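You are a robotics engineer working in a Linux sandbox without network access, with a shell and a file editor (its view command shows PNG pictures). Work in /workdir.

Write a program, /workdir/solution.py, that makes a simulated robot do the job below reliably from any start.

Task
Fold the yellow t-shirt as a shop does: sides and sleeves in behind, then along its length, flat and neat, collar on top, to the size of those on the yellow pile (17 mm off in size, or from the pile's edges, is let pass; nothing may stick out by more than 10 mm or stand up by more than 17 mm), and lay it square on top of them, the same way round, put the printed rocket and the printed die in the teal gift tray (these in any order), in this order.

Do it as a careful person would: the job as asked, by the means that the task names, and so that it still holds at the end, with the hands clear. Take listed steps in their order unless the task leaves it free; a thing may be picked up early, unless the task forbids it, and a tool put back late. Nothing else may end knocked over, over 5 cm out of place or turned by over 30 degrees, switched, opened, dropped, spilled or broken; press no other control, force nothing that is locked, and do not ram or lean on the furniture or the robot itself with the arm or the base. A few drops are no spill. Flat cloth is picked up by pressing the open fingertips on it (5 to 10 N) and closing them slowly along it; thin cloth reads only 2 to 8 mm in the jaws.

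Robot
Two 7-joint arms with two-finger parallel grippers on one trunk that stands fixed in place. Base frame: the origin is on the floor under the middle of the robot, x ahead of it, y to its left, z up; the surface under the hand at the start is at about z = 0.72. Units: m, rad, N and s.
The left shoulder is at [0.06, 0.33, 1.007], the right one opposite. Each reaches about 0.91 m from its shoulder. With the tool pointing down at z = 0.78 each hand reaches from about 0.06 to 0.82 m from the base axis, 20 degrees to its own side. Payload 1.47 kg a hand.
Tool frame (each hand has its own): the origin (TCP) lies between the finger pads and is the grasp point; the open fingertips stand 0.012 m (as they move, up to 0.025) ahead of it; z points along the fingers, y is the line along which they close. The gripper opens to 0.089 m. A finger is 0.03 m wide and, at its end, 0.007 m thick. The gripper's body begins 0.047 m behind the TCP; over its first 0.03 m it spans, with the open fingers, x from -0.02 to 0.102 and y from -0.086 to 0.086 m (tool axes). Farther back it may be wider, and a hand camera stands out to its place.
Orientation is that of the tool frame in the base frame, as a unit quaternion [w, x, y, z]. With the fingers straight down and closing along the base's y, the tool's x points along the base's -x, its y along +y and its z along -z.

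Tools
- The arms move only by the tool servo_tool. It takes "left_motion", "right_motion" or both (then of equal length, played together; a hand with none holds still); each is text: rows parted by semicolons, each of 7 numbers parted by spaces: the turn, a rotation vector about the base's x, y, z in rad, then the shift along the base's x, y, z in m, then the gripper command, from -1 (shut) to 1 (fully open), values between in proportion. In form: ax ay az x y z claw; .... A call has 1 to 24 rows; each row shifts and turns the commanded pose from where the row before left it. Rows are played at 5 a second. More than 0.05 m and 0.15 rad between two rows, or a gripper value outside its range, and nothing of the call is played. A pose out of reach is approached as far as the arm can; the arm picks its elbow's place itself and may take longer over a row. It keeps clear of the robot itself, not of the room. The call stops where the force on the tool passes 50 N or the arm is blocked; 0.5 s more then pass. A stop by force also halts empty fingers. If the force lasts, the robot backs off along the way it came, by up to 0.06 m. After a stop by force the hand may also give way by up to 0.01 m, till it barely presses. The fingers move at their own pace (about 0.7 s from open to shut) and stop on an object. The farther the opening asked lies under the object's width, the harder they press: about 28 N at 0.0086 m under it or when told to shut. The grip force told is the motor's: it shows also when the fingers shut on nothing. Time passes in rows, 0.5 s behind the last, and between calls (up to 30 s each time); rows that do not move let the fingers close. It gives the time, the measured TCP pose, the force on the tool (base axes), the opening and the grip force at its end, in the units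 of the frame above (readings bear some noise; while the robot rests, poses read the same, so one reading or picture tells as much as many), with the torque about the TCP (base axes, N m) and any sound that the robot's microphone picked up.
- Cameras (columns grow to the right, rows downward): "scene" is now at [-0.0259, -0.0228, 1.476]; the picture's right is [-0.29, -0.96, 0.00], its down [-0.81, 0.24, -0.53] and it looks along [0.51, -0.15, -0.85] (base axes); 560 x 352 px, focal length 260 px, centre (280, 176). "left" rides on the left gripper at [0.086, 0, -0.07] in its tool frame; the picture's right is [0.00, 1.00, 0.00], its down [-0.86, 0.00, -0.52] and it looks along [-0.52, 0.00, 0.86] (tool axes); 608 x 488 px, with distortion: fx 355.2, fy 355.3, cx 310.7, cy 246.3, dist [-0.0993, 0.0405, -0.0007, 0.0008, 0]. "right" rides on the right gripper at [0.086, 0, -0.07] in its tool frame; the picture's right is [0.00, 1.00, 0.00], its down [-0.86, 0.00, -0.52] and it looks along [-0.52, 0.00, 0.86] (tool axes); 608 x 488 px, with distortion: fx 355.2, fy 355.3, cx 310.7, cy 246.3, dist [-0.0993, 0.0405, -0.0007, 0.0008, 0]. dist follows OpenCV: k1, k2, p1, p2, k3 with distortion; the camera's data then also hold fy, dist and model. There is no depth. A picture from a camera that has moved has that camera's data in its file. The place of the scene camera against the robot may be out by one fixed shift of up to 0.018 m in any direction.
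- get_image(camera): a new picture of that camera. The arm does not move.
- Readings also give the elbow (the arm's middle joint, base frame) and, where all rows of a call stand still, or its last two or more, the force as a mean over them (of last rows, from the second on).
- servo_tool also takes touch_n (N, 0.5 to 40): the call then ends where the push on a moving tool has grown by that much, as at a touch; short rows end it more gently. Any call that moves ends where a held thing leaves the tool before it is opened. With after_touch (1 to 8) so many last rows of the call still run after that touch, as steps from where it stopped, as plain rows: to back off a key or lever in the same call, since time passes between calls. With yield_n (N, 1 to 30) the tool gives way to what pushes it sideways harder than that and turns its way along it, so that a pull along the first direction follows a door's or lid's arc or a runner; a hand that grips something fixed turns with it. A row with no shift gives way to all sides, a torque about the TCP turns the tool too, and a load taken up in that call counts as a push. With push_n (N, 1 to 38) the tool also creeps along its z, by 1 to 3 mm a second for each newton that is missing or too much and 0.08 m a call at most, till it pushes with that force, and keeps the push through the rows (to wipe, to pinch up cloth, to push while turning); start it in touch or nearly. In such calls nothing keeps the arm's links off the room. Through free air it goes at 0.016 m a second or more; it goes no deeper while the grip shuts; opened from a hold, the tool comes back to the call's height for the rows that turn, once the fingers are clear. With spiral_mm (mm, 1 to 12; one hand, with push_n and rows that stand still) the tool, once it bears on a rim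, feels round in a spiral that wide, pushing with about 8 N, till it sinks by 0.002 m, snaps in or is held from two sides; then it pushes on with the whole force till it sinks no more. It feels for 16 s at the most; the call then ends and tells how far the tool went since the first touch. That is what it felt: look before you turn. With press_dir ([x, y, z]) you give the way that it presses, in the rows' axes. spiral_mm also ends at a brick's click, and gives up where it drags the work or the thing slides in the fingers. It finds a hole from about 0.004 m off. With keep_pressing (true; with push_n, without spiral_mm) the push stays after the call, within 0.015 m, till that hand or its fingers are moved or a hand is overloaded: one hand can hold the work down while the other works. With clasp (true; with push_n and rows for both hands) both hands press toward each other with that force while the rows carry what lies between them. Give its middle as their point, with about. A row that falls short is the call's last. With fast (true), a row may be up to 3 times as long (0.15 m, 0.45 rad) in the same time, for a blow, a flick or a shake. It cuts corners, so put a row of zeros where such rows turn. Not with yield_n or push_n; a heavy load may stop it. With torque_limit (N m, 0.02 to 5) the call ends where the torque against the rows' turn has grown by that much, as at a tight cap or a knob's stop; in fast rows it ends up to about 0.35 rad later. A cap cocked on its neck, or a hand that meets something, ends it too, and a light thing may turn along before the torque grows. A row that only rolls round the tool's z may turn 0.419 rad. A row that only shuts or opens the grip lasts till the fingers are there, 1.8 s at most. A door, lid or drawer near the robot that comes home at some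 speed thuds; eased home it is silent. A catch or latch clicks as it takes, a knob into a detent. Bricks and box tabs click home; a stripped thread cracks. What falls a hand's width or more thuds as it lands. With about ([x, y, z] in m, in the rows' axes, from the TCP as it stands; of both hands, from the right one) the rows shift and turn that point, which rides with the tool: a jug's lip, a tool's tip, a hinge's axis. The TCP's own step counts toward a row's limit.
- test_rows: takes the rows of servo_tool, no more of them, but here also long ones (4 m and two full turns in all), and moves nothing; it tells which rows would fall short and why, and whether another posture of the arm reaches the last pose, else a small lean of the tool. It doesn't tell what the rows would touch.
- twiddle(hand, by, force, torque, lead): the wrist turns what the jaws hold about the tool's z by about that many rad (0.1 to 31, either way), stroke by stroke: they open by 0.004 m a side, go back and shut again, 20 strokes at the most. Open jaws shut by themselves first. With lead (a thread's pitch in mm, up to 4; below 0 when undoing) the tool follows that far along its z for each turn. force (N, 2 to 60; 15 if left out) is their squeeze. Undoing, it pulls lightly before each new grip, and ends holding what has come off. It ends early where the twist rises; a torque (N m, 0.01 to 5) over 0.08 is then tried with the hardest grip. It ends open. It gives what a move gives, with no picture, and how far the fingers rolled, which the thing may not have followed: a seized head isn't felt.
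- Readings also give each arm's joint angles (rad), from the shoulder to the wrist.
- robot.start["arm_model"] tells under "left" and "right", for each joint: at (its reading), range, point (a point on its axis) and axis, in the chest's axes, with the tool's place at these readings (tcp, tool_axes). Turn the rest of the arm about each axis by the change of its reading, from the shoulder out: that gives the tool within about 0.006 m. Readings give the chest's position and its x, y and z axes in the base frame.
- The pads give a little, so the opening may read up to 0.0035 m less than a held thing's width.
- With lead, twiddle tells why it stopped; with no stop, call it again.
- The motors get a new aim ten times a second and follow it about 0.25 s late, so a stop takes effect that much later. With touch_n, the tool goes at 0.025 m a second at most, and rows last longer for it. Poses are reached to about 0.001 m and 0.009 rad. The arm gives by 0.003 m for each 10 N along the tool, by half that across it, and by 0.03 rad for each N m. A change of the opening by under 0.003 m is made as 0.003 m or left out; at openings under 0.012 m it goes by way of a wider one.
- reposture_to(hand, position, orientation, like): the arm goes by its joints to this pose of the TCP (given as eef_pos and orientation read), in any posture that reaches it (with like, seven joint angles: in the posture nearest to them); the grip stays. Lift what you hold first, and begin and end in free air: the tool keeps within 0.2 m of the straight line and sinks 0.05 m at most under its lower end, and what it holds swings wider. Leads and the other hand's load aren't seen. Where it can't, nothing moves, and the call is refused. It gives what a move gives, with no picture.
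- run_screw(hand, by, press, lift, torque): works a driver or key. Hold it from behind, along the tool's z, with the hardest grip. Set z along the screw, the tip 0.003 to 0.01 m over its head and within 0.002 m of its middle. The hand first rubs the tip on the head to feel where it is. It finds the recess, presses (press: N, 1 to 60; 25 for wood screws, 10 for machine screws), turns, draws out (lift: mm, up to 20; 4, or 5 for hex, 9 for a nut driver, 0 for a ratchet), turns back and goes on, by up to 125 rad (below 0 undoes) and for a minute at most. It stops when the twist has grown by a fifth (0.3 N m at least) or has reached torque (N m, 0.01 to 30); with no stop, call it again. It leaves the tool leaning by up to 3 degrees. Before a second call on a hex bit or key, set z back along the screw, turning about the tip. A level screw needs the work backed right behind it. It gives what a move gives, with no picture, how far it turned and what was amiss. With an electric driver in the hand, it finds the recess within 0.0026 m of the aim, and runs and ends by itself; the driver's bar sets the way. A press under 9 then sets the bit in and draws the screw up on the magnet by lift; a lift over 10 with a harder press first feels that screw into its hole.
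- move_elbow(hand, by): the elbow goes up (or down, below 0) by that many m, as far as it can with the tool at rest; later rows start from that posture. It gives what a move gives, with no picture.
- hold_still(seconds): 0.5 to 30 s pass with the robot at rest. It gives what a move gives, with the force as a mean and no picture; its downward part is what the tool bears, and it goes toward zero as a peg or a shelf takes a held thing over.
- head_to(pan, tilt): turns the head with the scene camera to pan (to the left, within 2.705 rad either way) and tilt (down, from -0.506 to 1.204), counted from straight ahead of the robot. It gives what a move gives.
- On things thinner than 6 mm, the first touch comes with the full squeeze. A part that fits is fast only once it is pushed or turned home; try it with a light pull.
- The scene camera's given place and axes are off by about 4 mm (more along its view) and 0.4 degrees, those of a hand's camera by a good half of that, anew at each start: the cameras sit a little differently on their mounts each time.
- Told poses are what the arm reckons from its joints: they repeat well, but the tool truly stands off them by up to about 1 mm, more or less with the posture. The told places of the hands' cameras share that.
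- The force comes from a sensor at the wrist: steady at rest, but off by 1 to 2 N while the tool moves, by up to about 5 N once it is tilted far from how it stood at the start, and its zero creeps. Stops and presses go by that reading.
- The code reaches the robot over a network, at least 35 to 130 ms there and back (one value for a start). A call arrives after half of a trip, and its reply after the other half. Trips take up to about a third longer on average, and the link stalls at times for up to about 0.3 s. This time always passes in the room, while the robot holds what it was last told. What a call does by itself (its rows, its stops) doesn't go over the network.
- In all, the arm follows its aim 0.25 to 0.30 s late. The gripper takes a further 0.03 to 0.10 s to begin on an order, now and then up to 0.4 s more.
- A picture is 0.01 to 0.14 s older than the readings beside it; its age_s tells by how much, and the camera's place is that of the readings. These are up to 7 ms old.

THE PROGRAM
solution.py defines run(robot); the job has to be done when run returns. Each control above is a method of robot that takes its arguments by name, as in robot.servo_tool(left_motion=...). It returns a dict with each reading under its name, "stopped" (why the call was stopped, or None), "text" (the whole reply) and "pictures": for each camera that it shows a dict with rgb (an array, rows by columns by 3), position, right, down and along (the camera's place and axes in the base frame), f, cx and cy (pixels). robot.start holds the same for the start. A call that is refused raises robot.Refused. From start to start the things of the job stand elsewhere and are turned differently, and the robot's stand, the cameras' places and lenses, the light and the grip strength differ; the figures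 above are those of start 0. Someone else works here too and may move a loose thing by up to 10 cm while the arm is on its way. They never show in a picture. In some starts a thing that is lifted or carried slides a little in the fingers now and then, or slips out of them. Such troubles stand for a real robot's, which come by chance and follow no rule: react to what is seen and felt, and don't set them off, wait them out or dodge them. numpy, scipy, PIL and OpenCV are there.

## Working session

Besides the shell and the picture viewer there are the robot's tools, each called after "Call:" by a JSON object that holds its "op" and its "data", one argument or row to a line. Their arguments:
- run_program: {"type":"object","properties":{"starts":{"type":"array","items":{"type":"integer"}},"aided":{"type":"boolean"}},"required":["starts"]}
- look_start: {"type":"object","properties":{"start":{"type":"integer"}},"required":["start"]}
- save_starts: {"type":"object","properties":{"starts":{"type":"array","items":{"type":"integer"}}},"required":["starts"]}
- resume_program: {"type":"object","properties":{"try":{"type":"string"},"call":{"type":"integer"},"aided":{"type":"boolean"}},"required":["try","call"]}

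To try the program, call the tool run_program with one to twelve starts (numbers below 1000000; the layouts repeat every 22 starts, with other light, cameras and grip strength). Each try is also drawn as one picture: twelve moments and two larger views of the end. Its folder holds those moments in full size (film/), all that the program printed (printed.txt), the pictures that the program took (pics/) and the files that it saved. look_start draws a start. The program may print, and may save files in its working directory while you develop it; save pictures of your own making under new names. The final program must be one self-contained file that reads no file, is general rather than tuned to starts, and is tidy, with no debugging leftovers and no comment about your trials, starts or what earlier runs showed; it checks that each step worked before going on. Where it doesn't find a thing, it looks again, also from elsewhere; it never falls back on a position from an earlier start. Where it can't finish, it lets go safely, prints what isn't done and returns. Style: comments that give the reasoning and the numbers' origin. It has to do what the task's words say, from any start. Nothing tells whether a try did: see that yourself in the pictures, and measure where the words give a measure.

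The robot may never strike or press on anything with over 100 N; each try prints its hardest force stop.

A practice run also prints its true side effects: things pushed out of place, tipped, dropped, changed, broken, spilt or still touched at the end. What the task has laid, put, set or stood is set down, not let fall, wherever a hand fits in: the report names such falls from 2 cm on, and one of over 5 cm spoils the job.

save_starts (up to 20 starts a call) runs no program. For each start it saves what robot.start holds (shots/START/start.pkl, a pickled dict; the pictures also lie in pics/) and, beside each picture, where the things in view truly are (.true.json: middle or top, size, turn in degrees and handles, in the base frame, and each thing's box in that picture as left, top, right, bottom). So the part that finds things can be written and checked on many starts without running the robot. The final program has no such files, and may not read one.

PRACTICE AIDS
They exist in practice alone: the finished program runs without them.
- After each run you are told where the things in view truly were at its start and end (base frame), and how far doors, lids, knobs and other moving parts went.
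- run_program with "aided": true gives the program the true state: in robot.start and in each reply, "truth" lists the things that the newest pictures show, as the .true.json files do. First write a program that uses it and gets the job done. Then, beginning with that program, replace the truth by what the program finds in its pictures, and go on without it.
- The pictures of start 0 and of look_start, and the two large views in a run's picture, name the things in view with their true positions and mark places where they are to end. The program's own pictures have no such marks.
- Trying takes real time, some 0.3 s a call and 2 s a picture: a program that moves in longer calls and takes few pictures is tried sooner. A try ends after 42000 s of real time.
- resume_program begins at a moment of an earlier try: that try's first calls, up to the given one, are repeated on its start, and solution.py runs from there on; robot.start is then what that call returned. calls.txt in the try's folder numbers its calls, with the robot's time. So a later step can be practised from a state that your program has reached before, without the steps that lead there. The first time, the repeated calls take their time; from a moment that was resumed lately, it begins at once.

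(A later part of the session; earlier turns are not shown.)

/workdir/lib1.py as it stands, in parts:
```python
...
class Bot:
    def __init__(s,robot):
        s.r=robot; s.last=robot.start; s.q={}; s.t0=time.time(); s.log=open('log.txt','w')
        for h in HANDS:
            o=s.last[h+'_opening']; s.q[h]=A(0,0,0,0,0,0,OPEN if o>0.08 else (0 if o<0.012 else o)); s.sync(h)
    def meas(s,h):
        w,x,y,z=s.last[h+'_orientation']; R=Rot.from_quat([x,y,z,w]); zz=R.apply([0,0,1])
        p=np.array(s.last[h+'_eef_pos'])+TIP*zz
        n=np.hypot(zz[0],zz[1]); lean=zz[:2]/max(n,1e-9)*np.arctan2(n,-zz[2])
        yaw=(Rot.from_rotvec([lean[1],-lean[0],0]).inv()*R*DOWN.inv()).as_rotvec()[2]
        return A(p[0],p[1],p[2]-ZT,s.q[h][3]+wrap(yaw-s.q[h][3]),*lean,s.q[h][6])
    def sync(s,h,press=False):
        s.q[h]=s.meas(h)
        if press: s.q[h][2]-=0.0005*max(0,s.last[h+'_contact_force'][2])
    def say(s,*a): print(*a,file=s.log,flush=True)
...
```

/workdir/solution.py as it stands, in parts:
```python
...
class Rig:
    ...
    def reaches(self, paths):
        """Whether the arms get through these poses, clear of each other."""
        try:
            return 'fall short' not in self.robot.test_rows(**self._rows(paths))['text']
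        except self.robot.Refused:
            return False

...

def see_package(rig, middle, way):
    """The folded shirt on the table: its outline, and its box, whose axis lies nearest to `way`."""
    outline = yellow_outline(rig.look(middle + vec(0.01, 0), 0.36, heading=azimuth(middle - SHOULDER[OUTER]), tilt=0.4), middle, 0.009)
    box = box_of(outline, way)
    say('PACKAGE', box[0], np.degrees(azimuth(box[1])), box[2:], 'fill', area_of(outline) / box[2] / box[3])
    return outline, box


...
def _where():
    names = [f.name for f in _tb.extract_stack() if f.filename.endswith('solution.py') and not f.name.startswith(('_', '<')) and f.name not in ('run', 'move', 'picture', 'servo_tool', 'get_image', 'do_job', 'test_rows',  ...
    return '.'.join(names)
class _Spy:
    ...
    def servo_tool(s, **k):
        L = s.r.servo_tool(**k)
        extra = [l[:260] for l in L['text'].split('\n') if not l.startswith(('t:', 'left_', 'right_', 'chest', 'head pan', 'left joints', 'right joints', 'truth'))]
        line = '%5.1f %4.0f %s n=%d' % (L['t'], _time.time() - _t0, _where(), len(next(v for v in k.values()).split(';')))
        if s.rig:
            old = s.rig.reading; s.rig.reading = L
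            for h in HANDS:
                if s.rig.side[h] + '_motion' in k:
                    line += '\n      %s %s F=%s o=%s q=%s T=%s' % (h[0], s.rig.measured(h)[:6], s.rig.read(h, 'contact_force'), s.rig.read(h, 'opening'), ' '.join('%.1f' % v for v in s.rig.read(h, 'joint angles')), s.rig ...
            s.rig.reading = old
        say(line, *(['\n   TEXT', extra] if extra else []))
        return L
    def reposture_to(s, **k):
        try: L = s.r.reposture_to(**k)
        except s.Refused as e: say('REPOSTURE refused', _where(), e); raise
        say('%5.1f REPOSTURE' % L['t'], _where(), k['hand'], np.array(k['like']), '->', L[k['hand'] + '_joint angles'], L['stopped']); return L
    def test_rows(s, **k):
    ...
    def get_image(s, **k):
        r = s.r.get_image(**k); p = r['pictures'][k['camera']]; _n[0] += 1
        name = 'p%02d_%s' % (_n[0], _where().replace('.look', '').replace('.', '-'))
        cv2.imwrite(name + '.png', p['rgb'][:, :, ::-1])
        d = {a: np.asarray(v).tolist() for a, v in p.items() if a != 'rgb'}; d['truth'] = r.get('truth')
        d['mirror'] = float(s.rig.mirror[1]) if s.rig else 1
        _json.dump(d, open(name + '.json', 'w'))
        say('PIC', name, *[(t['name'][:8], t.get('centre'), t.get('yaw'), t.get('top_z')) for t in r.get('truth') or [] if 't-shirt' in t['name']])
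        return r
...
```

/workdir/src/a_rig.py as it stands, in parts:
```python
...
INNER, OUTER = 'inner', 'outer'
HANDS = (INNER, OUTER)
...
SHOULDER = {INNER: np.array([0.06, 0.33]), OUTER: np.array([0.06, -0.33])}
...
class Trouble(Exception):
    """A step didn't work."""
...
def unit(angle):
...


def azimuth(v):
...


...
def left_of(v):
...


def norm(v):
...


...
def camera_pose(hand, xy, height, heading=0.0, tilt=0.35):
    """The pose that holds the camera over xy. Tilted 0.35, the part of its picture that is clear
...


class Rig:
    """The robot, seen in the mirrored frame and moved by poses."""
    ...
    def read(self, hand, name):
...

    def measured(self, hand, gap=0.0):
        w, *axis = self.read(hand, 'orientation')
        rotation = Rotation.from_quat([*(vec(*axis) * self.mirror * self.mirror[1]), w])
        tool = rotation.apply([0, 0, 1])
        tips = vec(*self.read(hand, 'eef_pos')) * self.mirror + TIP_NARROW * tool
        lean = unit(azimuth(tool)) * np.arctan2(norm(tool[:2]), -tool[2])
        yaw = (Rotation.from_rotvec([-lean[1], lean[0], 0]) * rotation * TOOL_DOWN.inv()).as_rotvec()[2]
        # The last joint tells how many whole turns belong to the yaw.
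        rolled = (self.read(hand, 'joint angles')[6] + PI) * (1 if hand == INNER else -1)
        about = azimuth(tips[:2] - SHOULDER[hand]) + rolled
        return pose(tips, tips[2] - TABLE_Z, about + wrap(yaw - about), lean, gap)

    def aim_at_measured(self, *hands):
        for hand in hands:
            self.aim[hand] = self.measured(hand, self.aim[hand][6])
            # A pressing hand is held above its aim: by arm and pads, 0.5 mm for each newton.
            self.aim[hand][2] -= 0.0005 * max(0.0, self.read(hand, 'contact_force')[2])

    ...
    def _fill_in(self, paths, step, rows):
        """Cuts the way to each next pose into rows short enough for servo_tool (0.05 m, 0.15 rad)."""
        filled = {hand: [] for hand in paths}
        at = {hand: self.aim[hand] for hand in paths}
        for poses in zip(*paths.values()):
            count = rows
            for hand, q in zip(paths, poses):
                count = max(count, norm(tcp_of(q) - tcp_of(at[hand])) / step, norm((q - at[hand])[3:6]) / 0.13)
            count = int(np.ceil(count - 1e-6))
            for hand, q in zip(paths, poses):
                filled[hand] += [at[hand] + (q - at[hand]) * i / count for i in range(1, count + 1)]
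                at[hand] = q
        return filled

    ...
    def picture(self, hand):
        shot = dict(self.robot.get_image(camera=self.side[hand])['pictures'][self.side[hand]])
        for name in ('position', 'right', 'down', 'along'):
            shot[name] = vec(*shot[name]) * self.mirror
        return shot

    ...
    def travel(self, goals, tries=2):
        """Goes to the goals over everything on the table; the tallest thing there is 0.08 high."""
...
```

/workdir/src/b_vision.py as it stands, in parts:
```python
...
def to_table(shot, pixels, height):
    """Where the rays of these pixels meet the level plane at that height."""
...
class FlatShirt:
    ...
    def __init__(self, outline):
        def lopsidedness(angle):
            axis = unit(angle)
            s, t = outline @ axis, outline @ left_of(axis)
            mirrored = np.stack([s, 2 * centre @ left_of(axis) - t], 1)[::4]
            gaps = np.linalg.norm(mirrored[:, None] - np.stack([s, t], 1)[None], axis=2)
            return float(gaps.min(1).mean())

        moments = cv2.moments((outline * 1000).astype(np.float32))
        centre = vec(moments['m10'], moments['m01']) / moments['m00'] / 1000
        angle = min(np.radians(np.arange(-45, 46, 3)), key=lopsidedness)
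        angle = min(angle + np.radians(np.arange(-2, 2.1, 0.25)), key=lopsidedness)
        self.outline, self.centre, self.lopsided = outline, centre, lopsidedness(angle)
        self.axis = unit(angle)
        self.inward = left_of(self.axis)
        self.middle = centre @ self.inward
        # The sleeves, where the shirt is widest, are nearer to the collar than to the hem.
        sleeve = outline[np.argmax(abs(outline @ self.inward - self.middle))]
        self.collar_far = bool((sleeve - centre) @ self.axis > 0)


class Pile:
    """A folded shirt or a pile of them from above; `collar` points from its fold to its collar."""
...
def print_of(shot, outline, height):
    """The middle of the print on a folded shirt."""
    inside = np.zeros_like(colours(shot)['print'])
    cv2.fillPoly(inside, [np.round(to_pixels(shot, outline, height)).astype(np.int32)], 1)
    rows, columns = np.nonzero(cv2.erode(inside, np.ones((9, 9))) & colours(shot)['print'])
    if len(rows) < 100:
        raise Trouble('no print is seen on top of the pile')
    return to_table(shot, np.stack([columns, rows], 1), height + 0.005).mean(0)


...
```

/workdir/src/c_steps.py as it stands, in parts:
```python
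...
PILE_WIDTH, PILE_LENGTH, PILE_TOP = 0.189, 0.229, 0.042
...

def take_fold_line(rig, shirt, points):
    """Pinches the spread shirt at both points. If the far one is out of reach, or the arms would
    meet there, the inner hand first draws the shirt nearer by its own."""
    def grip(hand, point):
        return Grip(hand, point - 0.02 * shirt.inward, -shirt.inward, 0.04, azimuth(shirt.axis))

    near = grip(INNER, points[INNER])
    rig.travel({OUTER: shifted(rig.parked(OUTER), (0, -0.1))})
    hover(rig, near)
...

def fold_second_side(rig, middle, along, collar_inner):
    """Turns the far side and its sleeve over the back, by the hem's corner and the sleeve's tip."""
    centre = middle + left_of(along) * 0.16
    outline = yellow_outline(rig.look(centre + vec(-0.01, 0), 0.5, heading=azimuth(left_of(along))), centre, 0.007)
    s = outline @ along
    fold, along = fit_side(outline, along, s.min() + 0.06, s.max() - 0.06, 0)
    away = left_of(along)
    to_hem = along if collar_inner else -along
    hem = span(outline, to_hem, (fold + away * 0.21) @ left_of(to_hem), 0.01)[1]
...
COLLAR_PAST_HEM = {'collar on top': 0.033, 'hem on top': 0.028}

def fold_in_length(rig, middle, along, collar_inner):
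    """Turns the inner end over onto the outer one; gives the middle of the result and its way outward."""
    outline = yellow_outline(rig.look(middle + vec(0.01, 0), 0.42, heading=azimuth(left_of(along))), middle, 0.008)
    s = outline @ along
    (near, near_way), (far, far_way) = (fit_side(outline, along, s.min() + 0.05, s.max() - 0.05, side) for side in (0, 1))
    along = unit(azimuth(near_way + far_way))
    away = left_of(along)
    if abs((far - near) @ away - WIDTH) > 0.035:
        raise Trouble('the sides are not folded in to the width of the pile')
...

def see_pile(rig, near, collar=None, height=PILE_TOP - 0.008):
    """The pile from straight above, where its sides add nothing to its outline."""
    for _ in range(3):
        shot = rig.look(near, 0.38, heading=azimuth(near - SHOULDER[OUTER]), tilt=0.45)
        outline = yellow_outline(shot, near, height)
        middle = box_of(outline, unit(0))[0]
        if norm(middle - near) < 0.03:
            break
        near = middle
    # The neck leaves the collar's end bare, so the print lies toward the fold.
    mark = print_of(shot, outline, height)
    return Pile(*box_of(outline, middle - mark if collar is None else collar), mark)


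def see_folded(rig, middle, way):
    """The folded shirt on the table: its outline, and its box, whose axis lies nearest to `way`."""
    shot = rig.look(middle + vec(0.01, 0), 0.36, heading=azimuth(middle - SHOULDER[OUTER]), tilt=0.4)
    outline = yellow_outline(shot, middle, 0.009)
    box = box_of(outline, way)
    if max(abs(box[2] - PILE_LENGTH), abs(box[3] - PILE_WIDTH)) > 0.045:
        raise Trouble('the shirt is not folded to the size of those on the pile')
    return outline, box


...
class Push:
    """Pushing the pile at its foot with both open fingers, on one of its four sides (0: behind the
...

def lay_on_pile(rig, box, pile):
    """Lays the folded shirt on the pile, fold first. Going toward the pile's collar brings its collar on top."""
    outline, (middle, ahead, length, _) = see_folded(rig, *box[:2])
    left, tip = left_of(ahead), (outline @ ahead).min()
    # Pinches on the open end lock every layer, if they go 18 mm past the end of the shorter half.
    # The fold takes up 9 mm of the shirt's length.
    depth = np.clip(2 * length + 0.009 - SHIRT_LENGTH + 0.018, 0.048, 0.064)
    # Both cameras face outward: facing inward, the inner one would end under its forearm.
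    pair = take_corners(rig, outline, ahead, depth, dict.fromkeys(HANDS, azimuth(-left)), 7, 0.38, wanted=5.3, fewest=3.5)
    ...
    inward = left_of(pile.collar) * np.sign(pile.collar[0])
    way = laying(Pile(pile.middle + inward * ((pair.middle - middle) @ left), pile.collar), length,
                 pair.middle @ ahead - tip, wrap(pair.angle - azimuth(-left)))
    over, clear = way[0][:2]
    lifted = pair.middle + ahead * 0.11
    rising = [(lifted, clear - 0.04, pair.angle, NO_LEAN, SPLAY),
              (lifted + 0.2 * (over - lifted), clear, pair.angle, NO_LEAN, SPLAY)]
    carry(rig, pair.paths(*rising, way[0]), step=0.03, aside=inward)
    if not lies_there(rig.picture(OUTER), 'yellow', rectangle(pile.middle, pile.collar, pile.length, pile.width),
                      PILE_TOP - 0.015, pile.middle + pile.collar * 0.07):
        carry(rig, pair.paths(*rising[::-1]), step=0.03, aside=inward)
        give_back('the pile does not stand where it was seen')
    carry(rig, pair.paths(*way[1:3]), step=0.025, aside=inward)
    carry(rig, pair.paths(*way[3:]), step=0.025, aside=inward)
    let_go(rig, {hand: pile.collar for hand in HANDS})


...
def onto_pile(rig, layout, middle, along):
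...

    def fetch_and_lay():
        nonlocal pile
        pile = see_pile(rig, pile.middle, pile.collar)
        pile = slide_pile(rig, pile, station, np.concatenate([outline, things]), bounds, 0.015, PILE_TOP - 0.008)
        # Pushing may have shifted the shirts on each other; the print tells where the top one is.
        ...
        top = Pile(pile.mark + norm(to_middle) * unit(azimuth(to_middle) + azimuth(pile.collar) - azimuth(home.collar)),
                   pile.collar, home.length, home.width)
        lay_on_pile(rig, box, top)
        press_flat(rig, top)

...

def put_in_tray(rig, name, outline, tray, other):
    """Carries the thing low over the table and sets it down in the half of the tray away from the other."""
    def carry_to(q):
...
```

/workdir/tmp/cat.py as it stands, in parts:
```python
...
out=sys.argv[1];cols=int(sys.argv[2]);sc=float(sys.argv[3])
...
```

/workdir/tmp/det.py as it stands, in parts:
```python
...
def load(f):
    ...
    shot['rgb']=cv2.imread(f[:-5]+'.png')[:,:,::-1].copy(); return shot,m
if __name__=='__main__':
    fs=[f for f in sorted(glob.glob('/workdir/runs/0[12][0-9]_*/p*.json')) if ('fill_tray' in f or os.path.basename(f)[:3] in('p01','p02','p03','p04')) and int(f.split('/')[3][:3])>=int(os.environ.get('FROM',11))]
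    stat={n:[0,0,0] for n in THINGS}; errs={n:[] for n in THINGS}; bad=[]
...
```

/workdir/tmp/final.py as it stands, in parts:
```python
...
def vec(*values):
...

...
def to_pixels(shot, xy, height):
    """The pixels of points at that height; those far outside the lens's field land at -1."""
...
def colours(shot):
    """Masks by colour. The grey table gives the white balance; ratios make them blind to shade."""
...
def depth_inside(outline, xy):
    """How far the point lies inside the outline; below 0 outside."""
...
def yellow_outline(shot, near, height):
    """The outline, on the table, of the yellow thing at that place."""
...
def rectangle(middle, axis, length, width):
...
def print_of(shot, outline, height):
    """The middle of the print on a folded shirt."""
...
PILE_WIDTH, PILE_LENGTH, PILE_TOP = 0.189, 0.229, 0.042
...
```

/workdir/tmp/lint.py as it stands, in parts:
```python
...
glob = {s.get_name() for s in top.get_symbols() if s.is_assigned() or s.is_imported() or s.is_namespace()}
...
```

```bash
cd /workdir && cat > src/harness.py <<'EOF'

# ======================= debug harness (not part of the final program)
import os as _os, sys as _sys, json as _json, time as _time, traceback as _tb
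np.set_printoptions(precision=3, suppress=True, linewidth=170)
START = int(_os.getcwd().split('start')[-1].split('_')[0]) if 'start' in _os.getcwd() else 0
_log = open('log.txt', 'w'); _t0 = _time.time(); _n = [0]; _R = []
def say(*a): print(*a, file=_log, flush=True)
def _where():
    names = [f.name for f in _tb.extract_stack() if f.filename.endswith('solution.py') and not f.name.startswith(('_', '<')) and f.name not in ('run', 'move', 'picture', 'servo_tool', 'get_image', 'do_job', 'test_rows', 'attempt', 'fetch_and_lay')]
    return '.'.join(names) or 'layout'
class _Spy:
    def __init__(s, r): s.r = r; s.start = r.start; s.Refused = r.Refused; s.rig = None
    def __getattr__(s, k): return getattr(s.r, k)
    def servo_tool(s, **k):
        L = s.r.servo_tool(**k)
        extra = [l[:260] for l in L['text'].split('\n') if l and not l.startswith(('t:', 'left_', 'right_', 'chest', 'head pan', 'left joints', 'right joints', 'truth'))]
        line = '%5.1f %4.0f %s n=%d' % (L['t'], _time.time() - _t0, _where(), len(next(v for v in k.values()).split(';')))
        if s.rig:
            old = s.rig.reading; s.rig.reading = L
            for h in HANDS:
                if s.rig.side[h] + '_motion' in k:
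                    line += '\n      %s %s F=%s o=%s q=%s T=%s' % (h[0], s.rig.measured(h)[:6], s.rig.read(h, 'contact_force'), s.rig.read(h, 'opening'), ' '.join('%.1f' % v for v in s.rig.read(h, 'joint angles')), s.rig.read(h, 'torque'))
            s.rig.reading = old
        say(line, *(['\n   TEXT', extra] if extra else []))
        return L
    def reposture_to(s, **k):
        try: L = s.r.reposture_to(**k)
        except s.Refused as e: say('REPOSTURE refused', _where(), e); raise
        say('%5.1f REPOSTURE' % L['t'], _where(), k['hand'], np.array(k['like']), '->', L[k['hand'] + '_joint angles'], L['stopped']); return L
    def get_image(s, **k):
        r = s.r.get_image(**k); p = r['pictures'][k['camera']]; _n[0] += 1
        name = 'p%02d_%s' % (_n[0], _where().replace('.look', '').replace('.', '-'))
        cv2.imwrite(name + '.png', p['rgb'][:, :, ::-1])
        d = {a: np.asarray(v).tolist() for a, v in p.items() if a != 'rgb'}; d['truth'] = r.get('truth')
        d['mirror'] = float(s.rig.mirror[1]) if s.rig else 1
        _json.dump(d, open(name + '.json', 'w'))
        say('PIC', name, *[(t['name'][:8], t.get('centre'), t.get('yaw'), t.get('top_z')) for t in r.get('truth') or [] if 't-shirt' in t['name']])
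        return r
_init = Rig.__init__
def _rig_init(self, robot):
    _init(self, robot); robot.rig = self; _R.append(self)
Rig.__init__ = _rig_init
def _short(v):
    if isinstance(v, Pile): return 'Pile(%s %.1f %.3f %.3f %s)' % (v.middle, np.degrees(azimuth(v.collar)), v.length, v.width, v.mark)
    if isinstance(v, Push): return 'Push(side %d %.3f %.2f)' % (v.side, v.distance, v.turn)
    if isinstance(v, np.ndarray): return str(v) if v.size < 9 else 'pts(%s)' % v.mean(0)
    if isinstance(v, (list, tuple)): return '[' + ', '.join(map(_short, v[-5:])) + ']'
    if isinstance(v, float): return '%.3f' % v
    return str(v)[:40]
def _logged(name):
    f = globals()[name]
    def _w(*a, **k):
        r = f(*a, **k); say('LOG', name, _short(r)); return r
    globals()[name] = _w
for _name in 'see_pile see_folded plan_swing plan_pushes plan_place plan_grip yellow_share shift_onto lies_there near_edge find'.split(): _logged(_name)
_tinit = Trouble.__init__
def _trouble_init(self, *a):
    _tinit(self, *a); say('TROUBLE', type(self).__name__, a, _where())
    if not _where().endswith('span'): print('  (', type(self).__name__, *a, _where().split('.')[-2:], ')')
Trouble.__init__ = _trouble_init
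_put_down = put_down
def put_down(rig):
    if _sys.exc_info()[0]: _tb.print_exc(file=_log)
    _put_down(rig)
_run = run
def run(robot):
    _run(_Spy(robot))
EOF
cat > src/var.py <<'EOF'
def stereo(rig, middle, n=2):
    a = azimuth(middle - SHOULDER[OUTER])
    for d in [(0, .05), (0, -.05), (-.05, 0), (.05, 0)][:n]:
        xy = middle + unit(a) * d[0] + left_of(unit(a)) * d[1]
        rig.travel({OUTER: camera_pose(OUTER, xy, 0.30, a, 0.45)})
        rig.picture(OUTER)
EOF
cat > mk.sh <<'EOF'
#!/bin/bash
cd /workdir
if [ "$1" = final ]; then cat src/a_rig.py src/b_vision.py src/c_steps.py > solution.py
else cat src/a_rig.py src/b_vision.py src/c_steps.py src/harness.py src/var.py ${1:+src/$1.py} > solution.py; fi
python3 -m py_compile solution.py; python3 tmp/lint.py solution.py | grep UNDEF
EOF
cat > tmp/mock.py <<'EOF'
"""mock.py RUNDIR: smoke test of solution.py with an ideal robot and the pictures of an earlier run"""
import sys, os, glob, json, pickle, traceback, cv2, numpy as np
from scipy.spatial.transform import Rotation as R
d = os.path.abspath(sys.argv[1]); s = int(d.split('start')[-1])
os.makedirs(f'/workdir/tmp/mock_start{s}', exist_ok=True); os.chdir(f'/workdir/tmp/mock_start{s}')
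files = sorted(glob.glob(d + '/p*.json'))
def pick(*keys, no=()): return [f for f in files if any(k in os.path.basename(f) for k in keys) and not any(k in os.path.basename(f) for k in no)]
piles = pick('see_pile')
Q = {'Layout': files[:4], 'take_fold_line': files[:1] + pick('seen_at'), 'fold_second_side': pick('fold_second_side'), 'fold_in_length': pick('fold_in_length'),
     'see_folded': pick('see_package'), 'see_pile': piles[:1] + piles, 'lay_on_pile': pick('lay_on_pile', no=['see_package']), 'put_in_tray': pick('put_in_tray'), 'find': pick('find'), 'stereo': files[:1]}
class Refused(Exception): pass
class Robot:
    Refused = Refused
    def __init__(s):
        s.start = pickle.load(open('/workdir/shots/0/start.pkl', 'rb')); s.t = 0
        s.p = {h: np.array(s.start[h + '_eef_pos']) for h in ('left', 'right')}
        s.r = {h: R.from_quat(np.roll(s.start[h + '_orientation'], -1)) for h in s.p}
        s.yaw = dict.fromkeys(s.p, 0.); s.o = dict.fromkeys(s.p, .089); s.calls = 0
    def reply(s, push=False):
        L = {'t': s.t, 'stopped': None, 'text': ''}
        for h, sg in (('left', 1), ('right', -1)):
            az = np.arctan2(s.p[h][1] - .33 * sg, s.p[h][0] - .06)
            L.update({h + '_eef_pos': list(s.p[h]), h + '_orientation': list(np.roll(s.r[h].as_quat(), 1)), h + '_contact_force': [0, 0, 6 * push], h + '_torque': [0, 0, 0],
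                      h + '_opening': s.o[h], h + '_joint angles': [-sg * az, 0, 0, 1, 0, 1, sg * (s.yaw[h] - az) - np.pi]})
        return L
    def servo_tool(s, left_motion=None, right_motion=None, **o):
        names = [f.name for f in traceback.extract_stack()]; s.calls += 1
        if left_motion and right_motion: assert left_motion.count(';') == right_motion.count(';')
        for h, m in (('left', left_motion), ('right', right_motion)):
            if not m: continue
            rows = np.array([[float(v) for v in r.split()] for r in m.split(';')]); assert len(rows) <= 24
            for r in rows:
                assert np.linalg.norm(r[:3]) <= .15 and np.linalg.norm(r[3:6]) <= .05 and abs(r[6]) <= 1, r
                s.p[h] = s.p[h] + r[3:6]; s.r[h] = R.from_rotvec(r[:3]) * s.r[h]; s.yaw[h] += r[2]
                s.o[h] = max((r[6] + 1) / 2 * .089, .025 if 'put_in_tray' in names else .006)
        s.t += .5 + .2 * len(rows)
        return s.reply('push_n' in o)
    def reposture_to(s, **k): return s.reply()
    def get_image(s, camera):
        names = [f.name for f in traceback.extract_stack()][::-1]
        key = next((n for n in names if n in Q), 'Layout')
        f = Q[key].pop(0) if len(Q[key]) > 1 else Q[key][0]
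        j = json.load(open(f)); j['rgb'] = cv2.imread(f[:-5] + '.png')[:, :, ::-1].copy(); t = j.pop('truth'); j.pop('mirror')
        return {'pictures': {camera: j}, 'truth': t}
G = {'__name__': 'solution'}
exec(compile(open('/workdir/solution.py').read(), '/workdir/solution.py', 'exec'), G)
r = Robot(); G['run'](r); print('calls', r.calls, 'time', round(r.t))
EOF
./mk.sh; for s in 1 2 37; do echo == $s; python3 tmp/mock.py runs/017_start$s; done; grep -E "LOG|TROUBLE|Error|File" tmp/mock_start2/log.txt | cut -c1-200 | head -70
```

```text
== 1
  ( Trouble no yellow cloth is seen where it should lie ['see_pile', 'yellow_outline'] )
Not done: laying it on the pile, putting the rocket and the die in the tray (no yellow cloth is seen where it should lie).
calls 122 time 211
== 2
  ( Trouble no yellow cloth is seen where it should lie ['see_pile', 'yellow_outline'] )
  ( Trouble no yellow cloth is seen where it should lie ['see_pile', 'yellow_outline'] )
Not done: laying it on the pile, putting the rocket and the die in the tray (no yellow cloth is seen where it should lie).
calls 75 time 138
== 37
  ( Trouble no yellow cloth is seen where it should lie ['see_pile', 'yellow_outline'] )
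Not done: laying it on the pile, putting the rocket and the die in the tray (no yellow cloth is seen where it should lie).
calls 115 time 203
LOG near_edge 0.206
LOG near_edge 0.206
LOG plan_place [[ 0.33  -0.204], [ 0.259 -0.966]]
LOG lies_there True
LOG shift_onto [[-0.116  0.041], 0.005]
LOG see_folded [pts([ 0.356 -0.085]), [[ 0.356 -0.09 ], [-0.275  0.961], 0.227, 0.188]]
LOG see_pile Pile([ 0.713 -0.478] 150.7 0.222 0.182 [ 0.73  -0.484])
LOG plan_swing [[[[0.54  0.048], 0.694], [[0.58  0.028], 0.462], [[ 0.615 -0.002], 0.231], [[ 0.642 -0.038], -0.000], [[ 0.672 -0.038], 0.000]], Pile([ 0.47  -0.285] -169.0 0.000 0.000 None)]
LOG see_folded [pts([ 0.587 -0.039]), [[ 0.584 -0.039], [0.998 0.069], 0.231, 0.186]]
LOG see_pile Pile([ 0.713 -0.478] 150.7 0.222 0.182 [ 0.73  -0.484])
LOG plan_pushes [0.370, [Push(side 1 0.120 0.15), Push(side 0 0.190 0.24), Push(side 3 0.256 0.32)]]
TROUBLE Trouble ('no yellow cloth is seen where it should lie',) onto_pile.slide_pile.see_pile.yellow_outline
  File "/workdir/solution.py", line 1267, in onto_pile
  File "/workdir/solution.py", line 1395, in attempt
  File "/workdir/solution.py", line 1258, in fetch_and_lay
  File "/workdir/solution.py", line 1183, in slide_pile
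  File "/workdir/solution.py", line 1470, in _w
    r = f(*a, **k); say('LOG', name, _short(r)); return r
  File "/workdir/solution.py", line 964, in see_pile
  File "/workdir/solution.py", line 378, in yellow_outline
TROUBLE Trouble ('no yellow cloth is seen where it should lie',) onto_pile.see_pile.yellow_outline
  File "/workdir/solution.py", line 1267, in onto_pile
  File "/workdir/solution.py", line 1395, in attempt
  File "/workdir/solution.py", line 1258, in fetch_and_lay
  File "/workdir/solution.py", line 1183, in slide_pile
  File "/workdir/solution.py", line 1470, in _w
    r = f(*a, **k); say('LOG', name, _short(r)); return r
  File "/workdir/solution.py", line 964, in see_pile
  File "/workdir/solution.py", line 378, in yellow_outline
  File "/workdir/solution.py", line 1409, in run
  File "/workdir/solution.py", line 1270, in onto_pile
  File "/workdir/solution.py", line 1470, in _w
    r = f(*a, **k); say('LOG', name, _short(r)); return r
  File "/workdir/solution.py", line 964, in see_pile
  File "/workdir/solution.py", line 378, in yellow_outline
```

```bash
cd /workdir && python3 - <<'EOF'
s=open('tmp/mock.py').read()
s=s.replace("""        return {'pictures': {camera: j}, 'truth': t}""","""        if key == 'see_pile':
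            import inspect
            fr = next(x.frame for x in inspect.stack() if x.function == 'see_pile'); near, collar = fr.f_locals['near'], fr.f_locals['collar']
            if collar is not None:
                home = next(x.frame for x in inspect.stack() if x.function == 'onto_pile').f_locals['home']; m = fr.f_locals['rig'].mirror
                rot = R.from_rotvec([0, 0, m[1] * (np.arctan2(collar[1], collar[0]) - np.arctan2(home.collar[1], home.collar[0]))])
                j['position'] = rot.apply(np.array(j['position']) - np.r_[home.middle, 0] * m) + np.r_[near, 0] * m
                for a in ('right', 'down', 'along'): j[a] = rot.apply(j[a])
        return {'pictures': {camera: j}, 'truth': t}""").replace("'see_pile': piles[:1] + piles","'see_pile': piles[:1]")
open('tmp/mock.py','w').write(s)
EOF
for s in 1 2 37 20 38 56; do echo == $s; python3 tmp/mock.py runs/017_start$s; done; grep -E "LOG|TROUBLE|Error|File" tmp/mock_start37/log.txt | cut -c1-200 | head -70
```

```text
== 1
  ( Missed the pile does not stand where it was seen ['lay_on_pile', 'give_back'] )
  ( Missed the pile does not stand where it was seen ['lay_on_pile', 'give_back'] )
  ( Missed the pile does not stand where it was seen ['lay_on_pile', 'give_back'] )
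Not done: laying it on the pile, putting the rocket and the die in the tray (the pile does not stand where it was seen).
calls 160 time 288
== 2
  ( Missed the pile does not stand where it was seen ['lay_on_pile', 'give_back'] )
  ( Missed the pile does not stand where it was seen ['lay_on_pile', 'give_back'] )
  ( Missed the pile does not stand where it was seen ['lay_on_pile', 'give_back'] )
Not done: laying it on the pile, putting the rocket and the die in the tray (the pile does not stand where it was seen).
calls 163 time 292
== 37
calls 148 time 248
== 20
calls 166 time 277
== 38
calls 166 time 274
== 56
  ( Missed the pile does not stand where it was seen ['lay_on_pile', 'give_back'] )
calls 184 time 311
LOG near_edge 0.256
LOG near_edge 0.256
LOG plan_place [[ 0.39  -0.188], [ 0.087 -0.996]]
LOG lies_there True
LOG shift_onto [[-0.005 -0.002], 0.002]
LOG see_folded [pts([ 0.434 -0.082]), [[ 0.434 -0.088], [-0.067  0.998], 0.231, 0.192]]
LOG see_pile Pile([ 0.533 -0.602] 26.6 0.219 0.179 [ 0.517 -0.607])
LOG plan_swing [[[[ 0.57  -0.033], 0.745], [[ 0.591 -0.055], 0.567], [[ 0.608 -0.08 ], 0.388], [[ 0.62  -0.108], 0.209], [[ 0.727 -0.085], 0.209]], Pile([ 0.41 -0.36] 25.0 0.000 0.000 None)]
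LOG see_folded [pts([ 0.642 -0.099]), [[ 0.632 -0.101], [0.984 0.177], 0.233, 0.195]]
LOG see_pile Pile([ 0.533 -0.602] 26.6 0.219 0.179 [ 0.517 -0.607])
LOG plan_pushes [0.033, [Push(side 1 0.260 -0.03)]]
LOG see_pile Pile([ 0.42  -0.368] 25.1 0.219 0.179 [ 0.403 -0.372])
LOG see_folded [pts([ 0.643 -0.098]), [[ 0.633 -0.101], [0.988 0.155], 0.235, 0.192]]
LOG yellow_share 0.000
LOG yellow_share 0.000
LOG lies_there True
LOG see_pile Pile([ 0.42  -0.368] 25.1 0.206 0.169 [ 0.404 -0.372])
LOG plan_pushes [0.033, [Push(side 3 0.260 0.03)]]
LOG see_pile Pile([ 0.533 -0.601] 26.6 0.206 0.169 [ 0.517 -0.606])
LOG find pts([0.378 0.08 ])
LOG find pts([0.356 0.232])
LOG find pts([0.657 0.193])
LOG plan_grip [[0.353 0.233 0.022 2.618 0.    0.    0.056], 0.024]
LOG lies_there True
LOG find pts([0.377 0.08 ])
LOG find pts([0.684 0.179])
LOG find pts([0.657 0.193])
LOG plan_grip [[0.377 0.08  0.008 1.778 0.    0.    0.06 ], 0.028]
LOG lies_there True
LOG find pts([0.63  0.211])
LOG find pts([0.684 0.179])
LOG find pts([0.657 0.193])
```

```bash
cd /workdir && cat > tmp/lies.py <<'EOF'
import sys,glob,json,cv2,numpy as np
exec(open('/workdir/tmp/final.py').read())
def load(f):
    j=json.load(open(f)); m=vec(1,j['mirror'],1)
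    shot={a:(np.array(v)*m if a in('position','right','down','along') else v) for a,v in j.items()}; shot['rgb']=cv2.imread(f[:-5]+'.png')[:,:,::-1].copy(); return shot,m
def share(shot, colour, outline, height, around):
    steps = np.linspace(-0.1, 0.1, 21)
    points = around + np.stack(np.meshgrid(steps, steps), -1).reshape(-1, 2)
    rows, columns = shot['rgb'].shape[:2]
    wrong = []
    for point, (column, row) in zip(points, to_pixels(shot, points, height).astype(int)):
        depth = depth_inside(outline, point)
        if abs(depth) > 0.012 and 0 < column < columns and 0 < row < 0.55 * rows:
            wrong.append(colours(shot)['grey' if depth > 0 else colour][row, column] > 0)
    return sum(wrong),len(wrong)
if __name__=='__main__':
  for d in sorted(glob.glob('/workdir/runs/017_start*')):
    fs=sorted(glob.glob(d+'/p*.json'))
    lay=[f for f in fs if f.endswith('lay_on_pile.json')][0]
    pf=[f for f in fs[:fs.index(lay)] if 'see_pile' in f][-1]
    shot,m=load(pf); T=shot['truth']; p=max([t for t in T if t['name'].startswith('folded')],key=lambda t:t['centre'][2])
    c=np.array(p['centre'][:2])*m[:2]; way=unit(np.radians(p['yaw']+90))*m[:2]
    shot,m=load(lay); out=[]
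    for sh in ((0,0),(.03,0),(-.03,0),(0,.03),(0,-.03),(.06,0),(-.06,0),(0,.06),(0,-.06)):
        cc=c+way*sh[0]+left_of(way)*sh[1]
        a,b=share(shot,'yellow',rectangle(cc,way,.219,.179),PILE_TOP-.015,cc+way*.07); out.append('%3d/%3d'%(a,b))
    print(d[-8:],' '.join(out), lay.split('/')[-1][:3])
EOF
python3 tmp/lies.py; python3 tmp/cat.py tmp/o.png 4 0.6 $(for s in 1 27 56 37 2 20 38 47; do ls runs/017_start$s/p*lay_on_pile.png | head -1; done)
```

```text
7_start1  20/254  36/216  41/295  43/256  37/243  44/179  92/345  50/239  80/229 p18
7_start2  21/255  34/221  43/281  41/255  44/245  39/178  94/312  63/227  33/201 p20
_start20  20/233  27/195  33/265  40/227  31/214  21/147  82/297  58/203  26/169 p19
_start27  12/234  27/197  25/267  32/232  44/219  22/155  78/321  54/229  75/204 p17
_start28  21/251  28/213  40/280  32/246  34/221  40/171  87/308  60/229  30/173 p19
_start37  16/240  38/206  25/280  28/246  39/239  39/163  89/343  32/211  81/225 p17
_start38  20/247  31/205  28/276  38/229  42/246  30/152  76/311  58/207  50/208 p18
7_start4  22/248  31/204  33/280  41/242  39/251  34/154  84/311  60/216  41/208 p20
_start47  18/247  34/209  34/270  32/243  37/214  36/172  87/300  62/223  25/168 p20
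_start54  21/247  33/206  38/279  35/238  40/247  25/157  89/310  61/211  34/199 p18
_start56  21/243  33/201  31/278  30/242  38/239  37/165  88/337  34/212  78/221 p23
7_start8  21/231  29/197  31/268  42/234  44/223  20/151  83/321  54/218  78/208 p18
```

View /workdir/tmp/o.png

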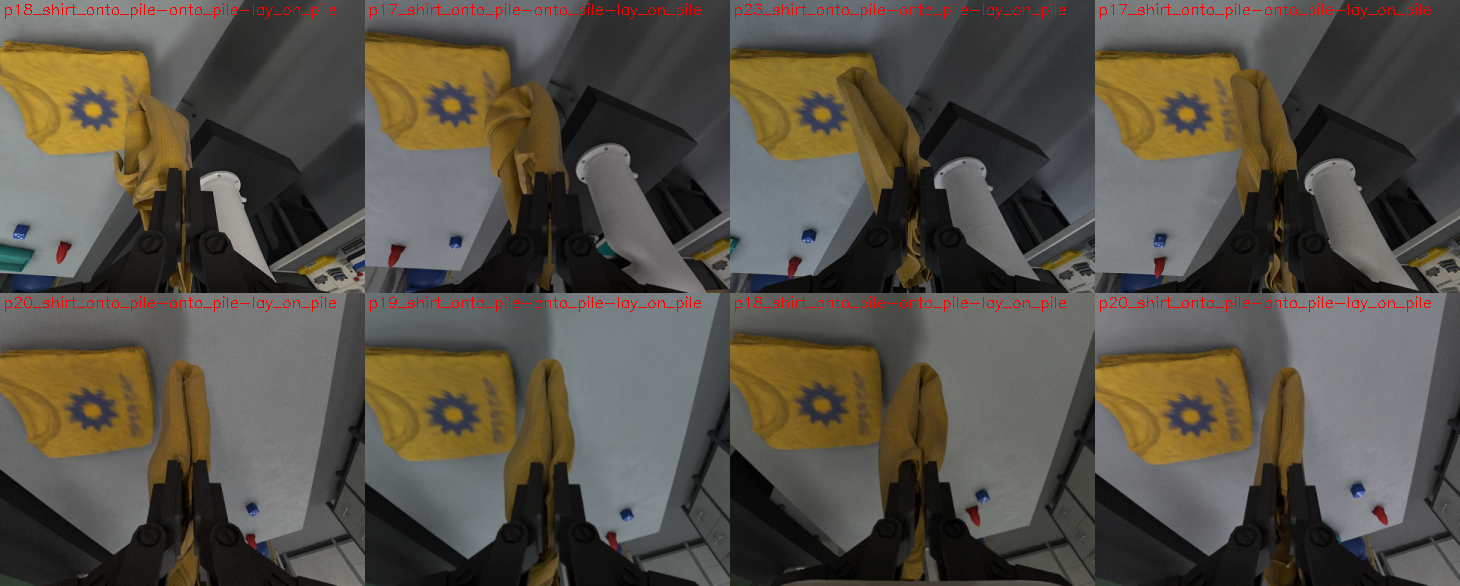

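```bash
cd /workdir && cat > tmp/lies2.py <<'EOF'
exec(open('/workdir/tmp/lies.py').read().split("if __name__")[0])
for d in sorted(glob.glob('/workdir/runs/017_start*')):
    fs=sorted(glob.glob(d+'/p*.json'))
    lay=[f for f in fs if f.endswith('lay_on_pile.json')][0]
    pf=[f for f in fs[:fs.index(lay)] if 'see_pile' in f][-1]
    shot,m=load(pf); T=shot['truth']; p=max([t for t in T if t['name'].startswith('folded')],key=lambda t:t['centre'][2])
    c=np.array(p['centre'][:2])*m[:2]; way=unit(np.radians(p['yaw']+90))*m[:2]
    H=PILE_TOP-.008
    m0=print_of(shot,yellow_outline(shot,c,H),H)
    shot,m=load(lay); out=[]
    m1=print_of(shot,rectangle(c,way,.219,.179),H)-m0
    m2=print_of(shot,yellow_outline(shot,c,H),H)-m0
    print(d[-8:],np.round(1e3*vec(m1@way,m1@left_of(way))),np.round(1e3*vec(m2@way,m2@left_of(way))))
EOF
python3 tmp/lies2.py
```

```text
7_start1 [-4. -6.] [-4. -6.]
7_start2 [4. 5.] [4. 5.]
_start20 [-1.  0.] [-1.  0.]
_start27 [-2. -7.] [-2. -7.]
_start28 [2. 6.] [2. 6.]
_start37 [-3. -7.] [-3. -7.]
_start38 [-6.  5.] [-6.  5.]
7_start4 [-2.  3.] [-2.  3.]
_start47 [-1.  4.] [-1.  4.]
_start54 [-2.  2.] [-2.  2.]Traceback (most recent call last):
  File "/workdir/tmp/lies2.py", line 12, in <module>
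    m2=print_of(shot,yellow_outline(shot,c,H),H)-m0
       ~~~~~~~~^^^^^^^^^^^^^^^^^^^^^^^^^^^^^^^^^
  File "<string>", line 507, in print_of
Trouble: no print is seen on top of the pile
```

```bash
cd /workdir && python3 - <<'EOF'
s=open('src/b_vision.py').read()
s=s.replace('''    """The middle of the print on a folded shirt."""''','''    """The middle of the print on a folded shirt, or None."""''')
s=s.replace('''    if len(rows) < 100:
        raise Trouble('no print is seen on top of the pile')
    return to_table(shot, np.stack([columns, rows], 1), height + 0.005).mean(0)''','''    return to_table(shot, np.stack([columns, rows], 1), height + 0.005).mean(0) if len(rows) >= 100 else None''')
s=s.replace("self.outline, self.centre, self.lopsided = outline, centre, lopsidedness(angle)","self.outline, self.centre = outline, centre")
open('src/b_vision.py','w').write(s)
s=open('src/c_steps.py').read()
s=s.replace('''    # The neck leaves the collar's end bare, so the print lies toward the fold.
    mark = print_of(shot, outline, height)
''','''    mark = print_of(shot, outline, height)
    if mark is None:
        raise Trouble('no print is seen on top of the pile')
    # The neck leaves the collar's end bare, so the print lies toward the fold.
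''')
s=s.replace('''    if not lies_there(rig.picture(OUTER), 'yellow', rectangle(pile.middle, pile.collar, pile.length, pile.width),
                      PILE_TOP - 0.015, pile.middle + pile.collar * 0.07):
''','''    # Seen slantwise from here, the print of a pile that nobody has moved is within 8 mm of its place.
    mark = print_of(rig.picture(OUTER), rectangle(pile.middle, pile.collar, PILE_LENGTH, PILE_WIDTH), PILE_TOP - 0.008)
    if mark is None or norm(mark - pile.mark) > 0.02:
''')
s=s.replace('''                   pile.collar, home.length, home.width)
''','''                   pile.collar, mark=pile.mark)
''')
open('src/c_steps.py','w').write(s)
EOF
cat >> src/var.py <<'EOF'
COLLAR_PAST_HEM['hem on top'] = (.021, .028, .035)[START // 22 % 3]
def lies_there(shot, colour, outline, height, around):
    steps = np.linspace(-0.1, 0.1, 21)
    points = around + np.stack(np.meshgrid(steps, steps), -1).reshape(-1, 2)
    rows, columns = shot['rgb'].shape[:2]
    wrong = []
    for point, (column, row) in zip(points, to_pixels(shot, points, height).astype(int)):
        depth = depth_inside(outline, point)
        if abs(depth) > 0.012 and 0 < column < columns and 0 < row < 0.55 * rows:
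            wrong.append(colours(shot)['grey' if depth > 0 else colour][row, column] > 0)
    say('LIES', colour, sum(wrong), len(wrong)); np.savez('lies%02d.npz' % _n[0], outline=outline, height=height, around=around)
    return sum(wrong) <= 0.3 * len(wrong)
_servo = _Spy.servo_tool
def _servo2(s, **k):
    if 'touch_n' in k and _where().endswith('press_flat'): s.rig.picture(OUTER)
    return _servo(s, **k)
_Spy.servo_tool = _servo2
_press = press_flat
def press_flat(rig, pile):
    _press(rig, pile); stereo(rig, pile.middle, 2)
EOF
sed -i "s/lies_there near_edge/print_of near_edge/" src/harness.py; ./mk.sh; python3 tmp/mock.py runs/017_start37; head -30 tmp/hm.py; grep -n "pile\.length\|pile\.width" src/c_steps.py
```

```text
calls 150 time 250
"""hm.py out run start[,start] key : plane-sweep height maps from the pictures whose name holds key"""
import sys,glob,json,cv2,numpy as np,os
exec(open('/workdir/src/a_rig.py').read()+open('/workdir/src/b_vision.py').read())
def load(f):
    d=json.load(open(f)); m=vec(1,d['mirror'],1)
    shot={a:(np.array(v)*m if a in('position','right','down','along') else v) for a,v in d.items()}
    shot['rgb']=cv2.imread(f[:-5]+'.png')[:,:,::-1].copy(); return shot
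def sweep(shots,c,way,half=0.15,cell=0.001,hs=np.arange(0.0,0.105,0.0015)):
    u=np.arange(half,-half,-cell); g=c+u[:,None,None]*way+u[None,:,None]*left_of(way)
    imgs=[]
    for s in shots:
        l=np.log(s['rgb'].astype(np.float32).sum(2)+20); imgs.append(cv2.GaussianBlur(l,(0,0),0.7)-cv2.GaussianBlur(l,(0,0),5))
    cost=[]
    for h in hs:
        w=[cv2.remap(i,to_pixels(s,g,h),None,cv2.INTER_LINEAR) for i,s in zip(imgs,shots)]
        tot=0;B=lambda a:cv2.GaussianBlur(a,(0,0),4)
        for i in range(len(w)):
            for j in range(i):
                tot=tot+B(w[i]*w[j])/np.sqrt(B(w[i]**2)*B(w[j]**2)+1e-9)
        cost.append(tot/(len(w)*(len(w)-1)/2))
    cost=np.array(cost); cost=np.array([cv2.GaussianBlur(x,(0,0),2) for x in cost]); H=hs[cost.argmax(0)]
    return g,H,cost.max(0)
if __name__=='__main__':
    out,run,starts,key=sys.argv[1:5]; tiles=[]
    for s in starts.split(','):
        fs=sorted(f for f in glob.glob(f'/workdir/runs/{run}_start{s}/p*.json') if key in f)
        if len(sys.argv)>5: fs=eval('fs['+sys.argv[5]+']')
        if len(fs)<2: continue
        shots=[load(f) for f in fs]; m=shots[0]['mirror']
        T=shots[0]['truth']; t=[t for t in T if t['name']=='yellow t-shirt'][0]; p=[t for t in T if t['name'].startswith('folded')]
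530:                    if gap_to_box(taken, station.middle, station.collar, pile.length, pile.width) > 0.035:
564:        self.half = (pile.width if side % 2 else pile.length) / 2 + 0.005       # the outline is of its rounded top
575:                    unit(azimuth(self.pile.collar) + self.turn * part), self.pile.length, self.pile.width)
597:        gap = min(gap_to_box(obstacles, pile.middle, pile.collar, pile.length, pile.width)
```

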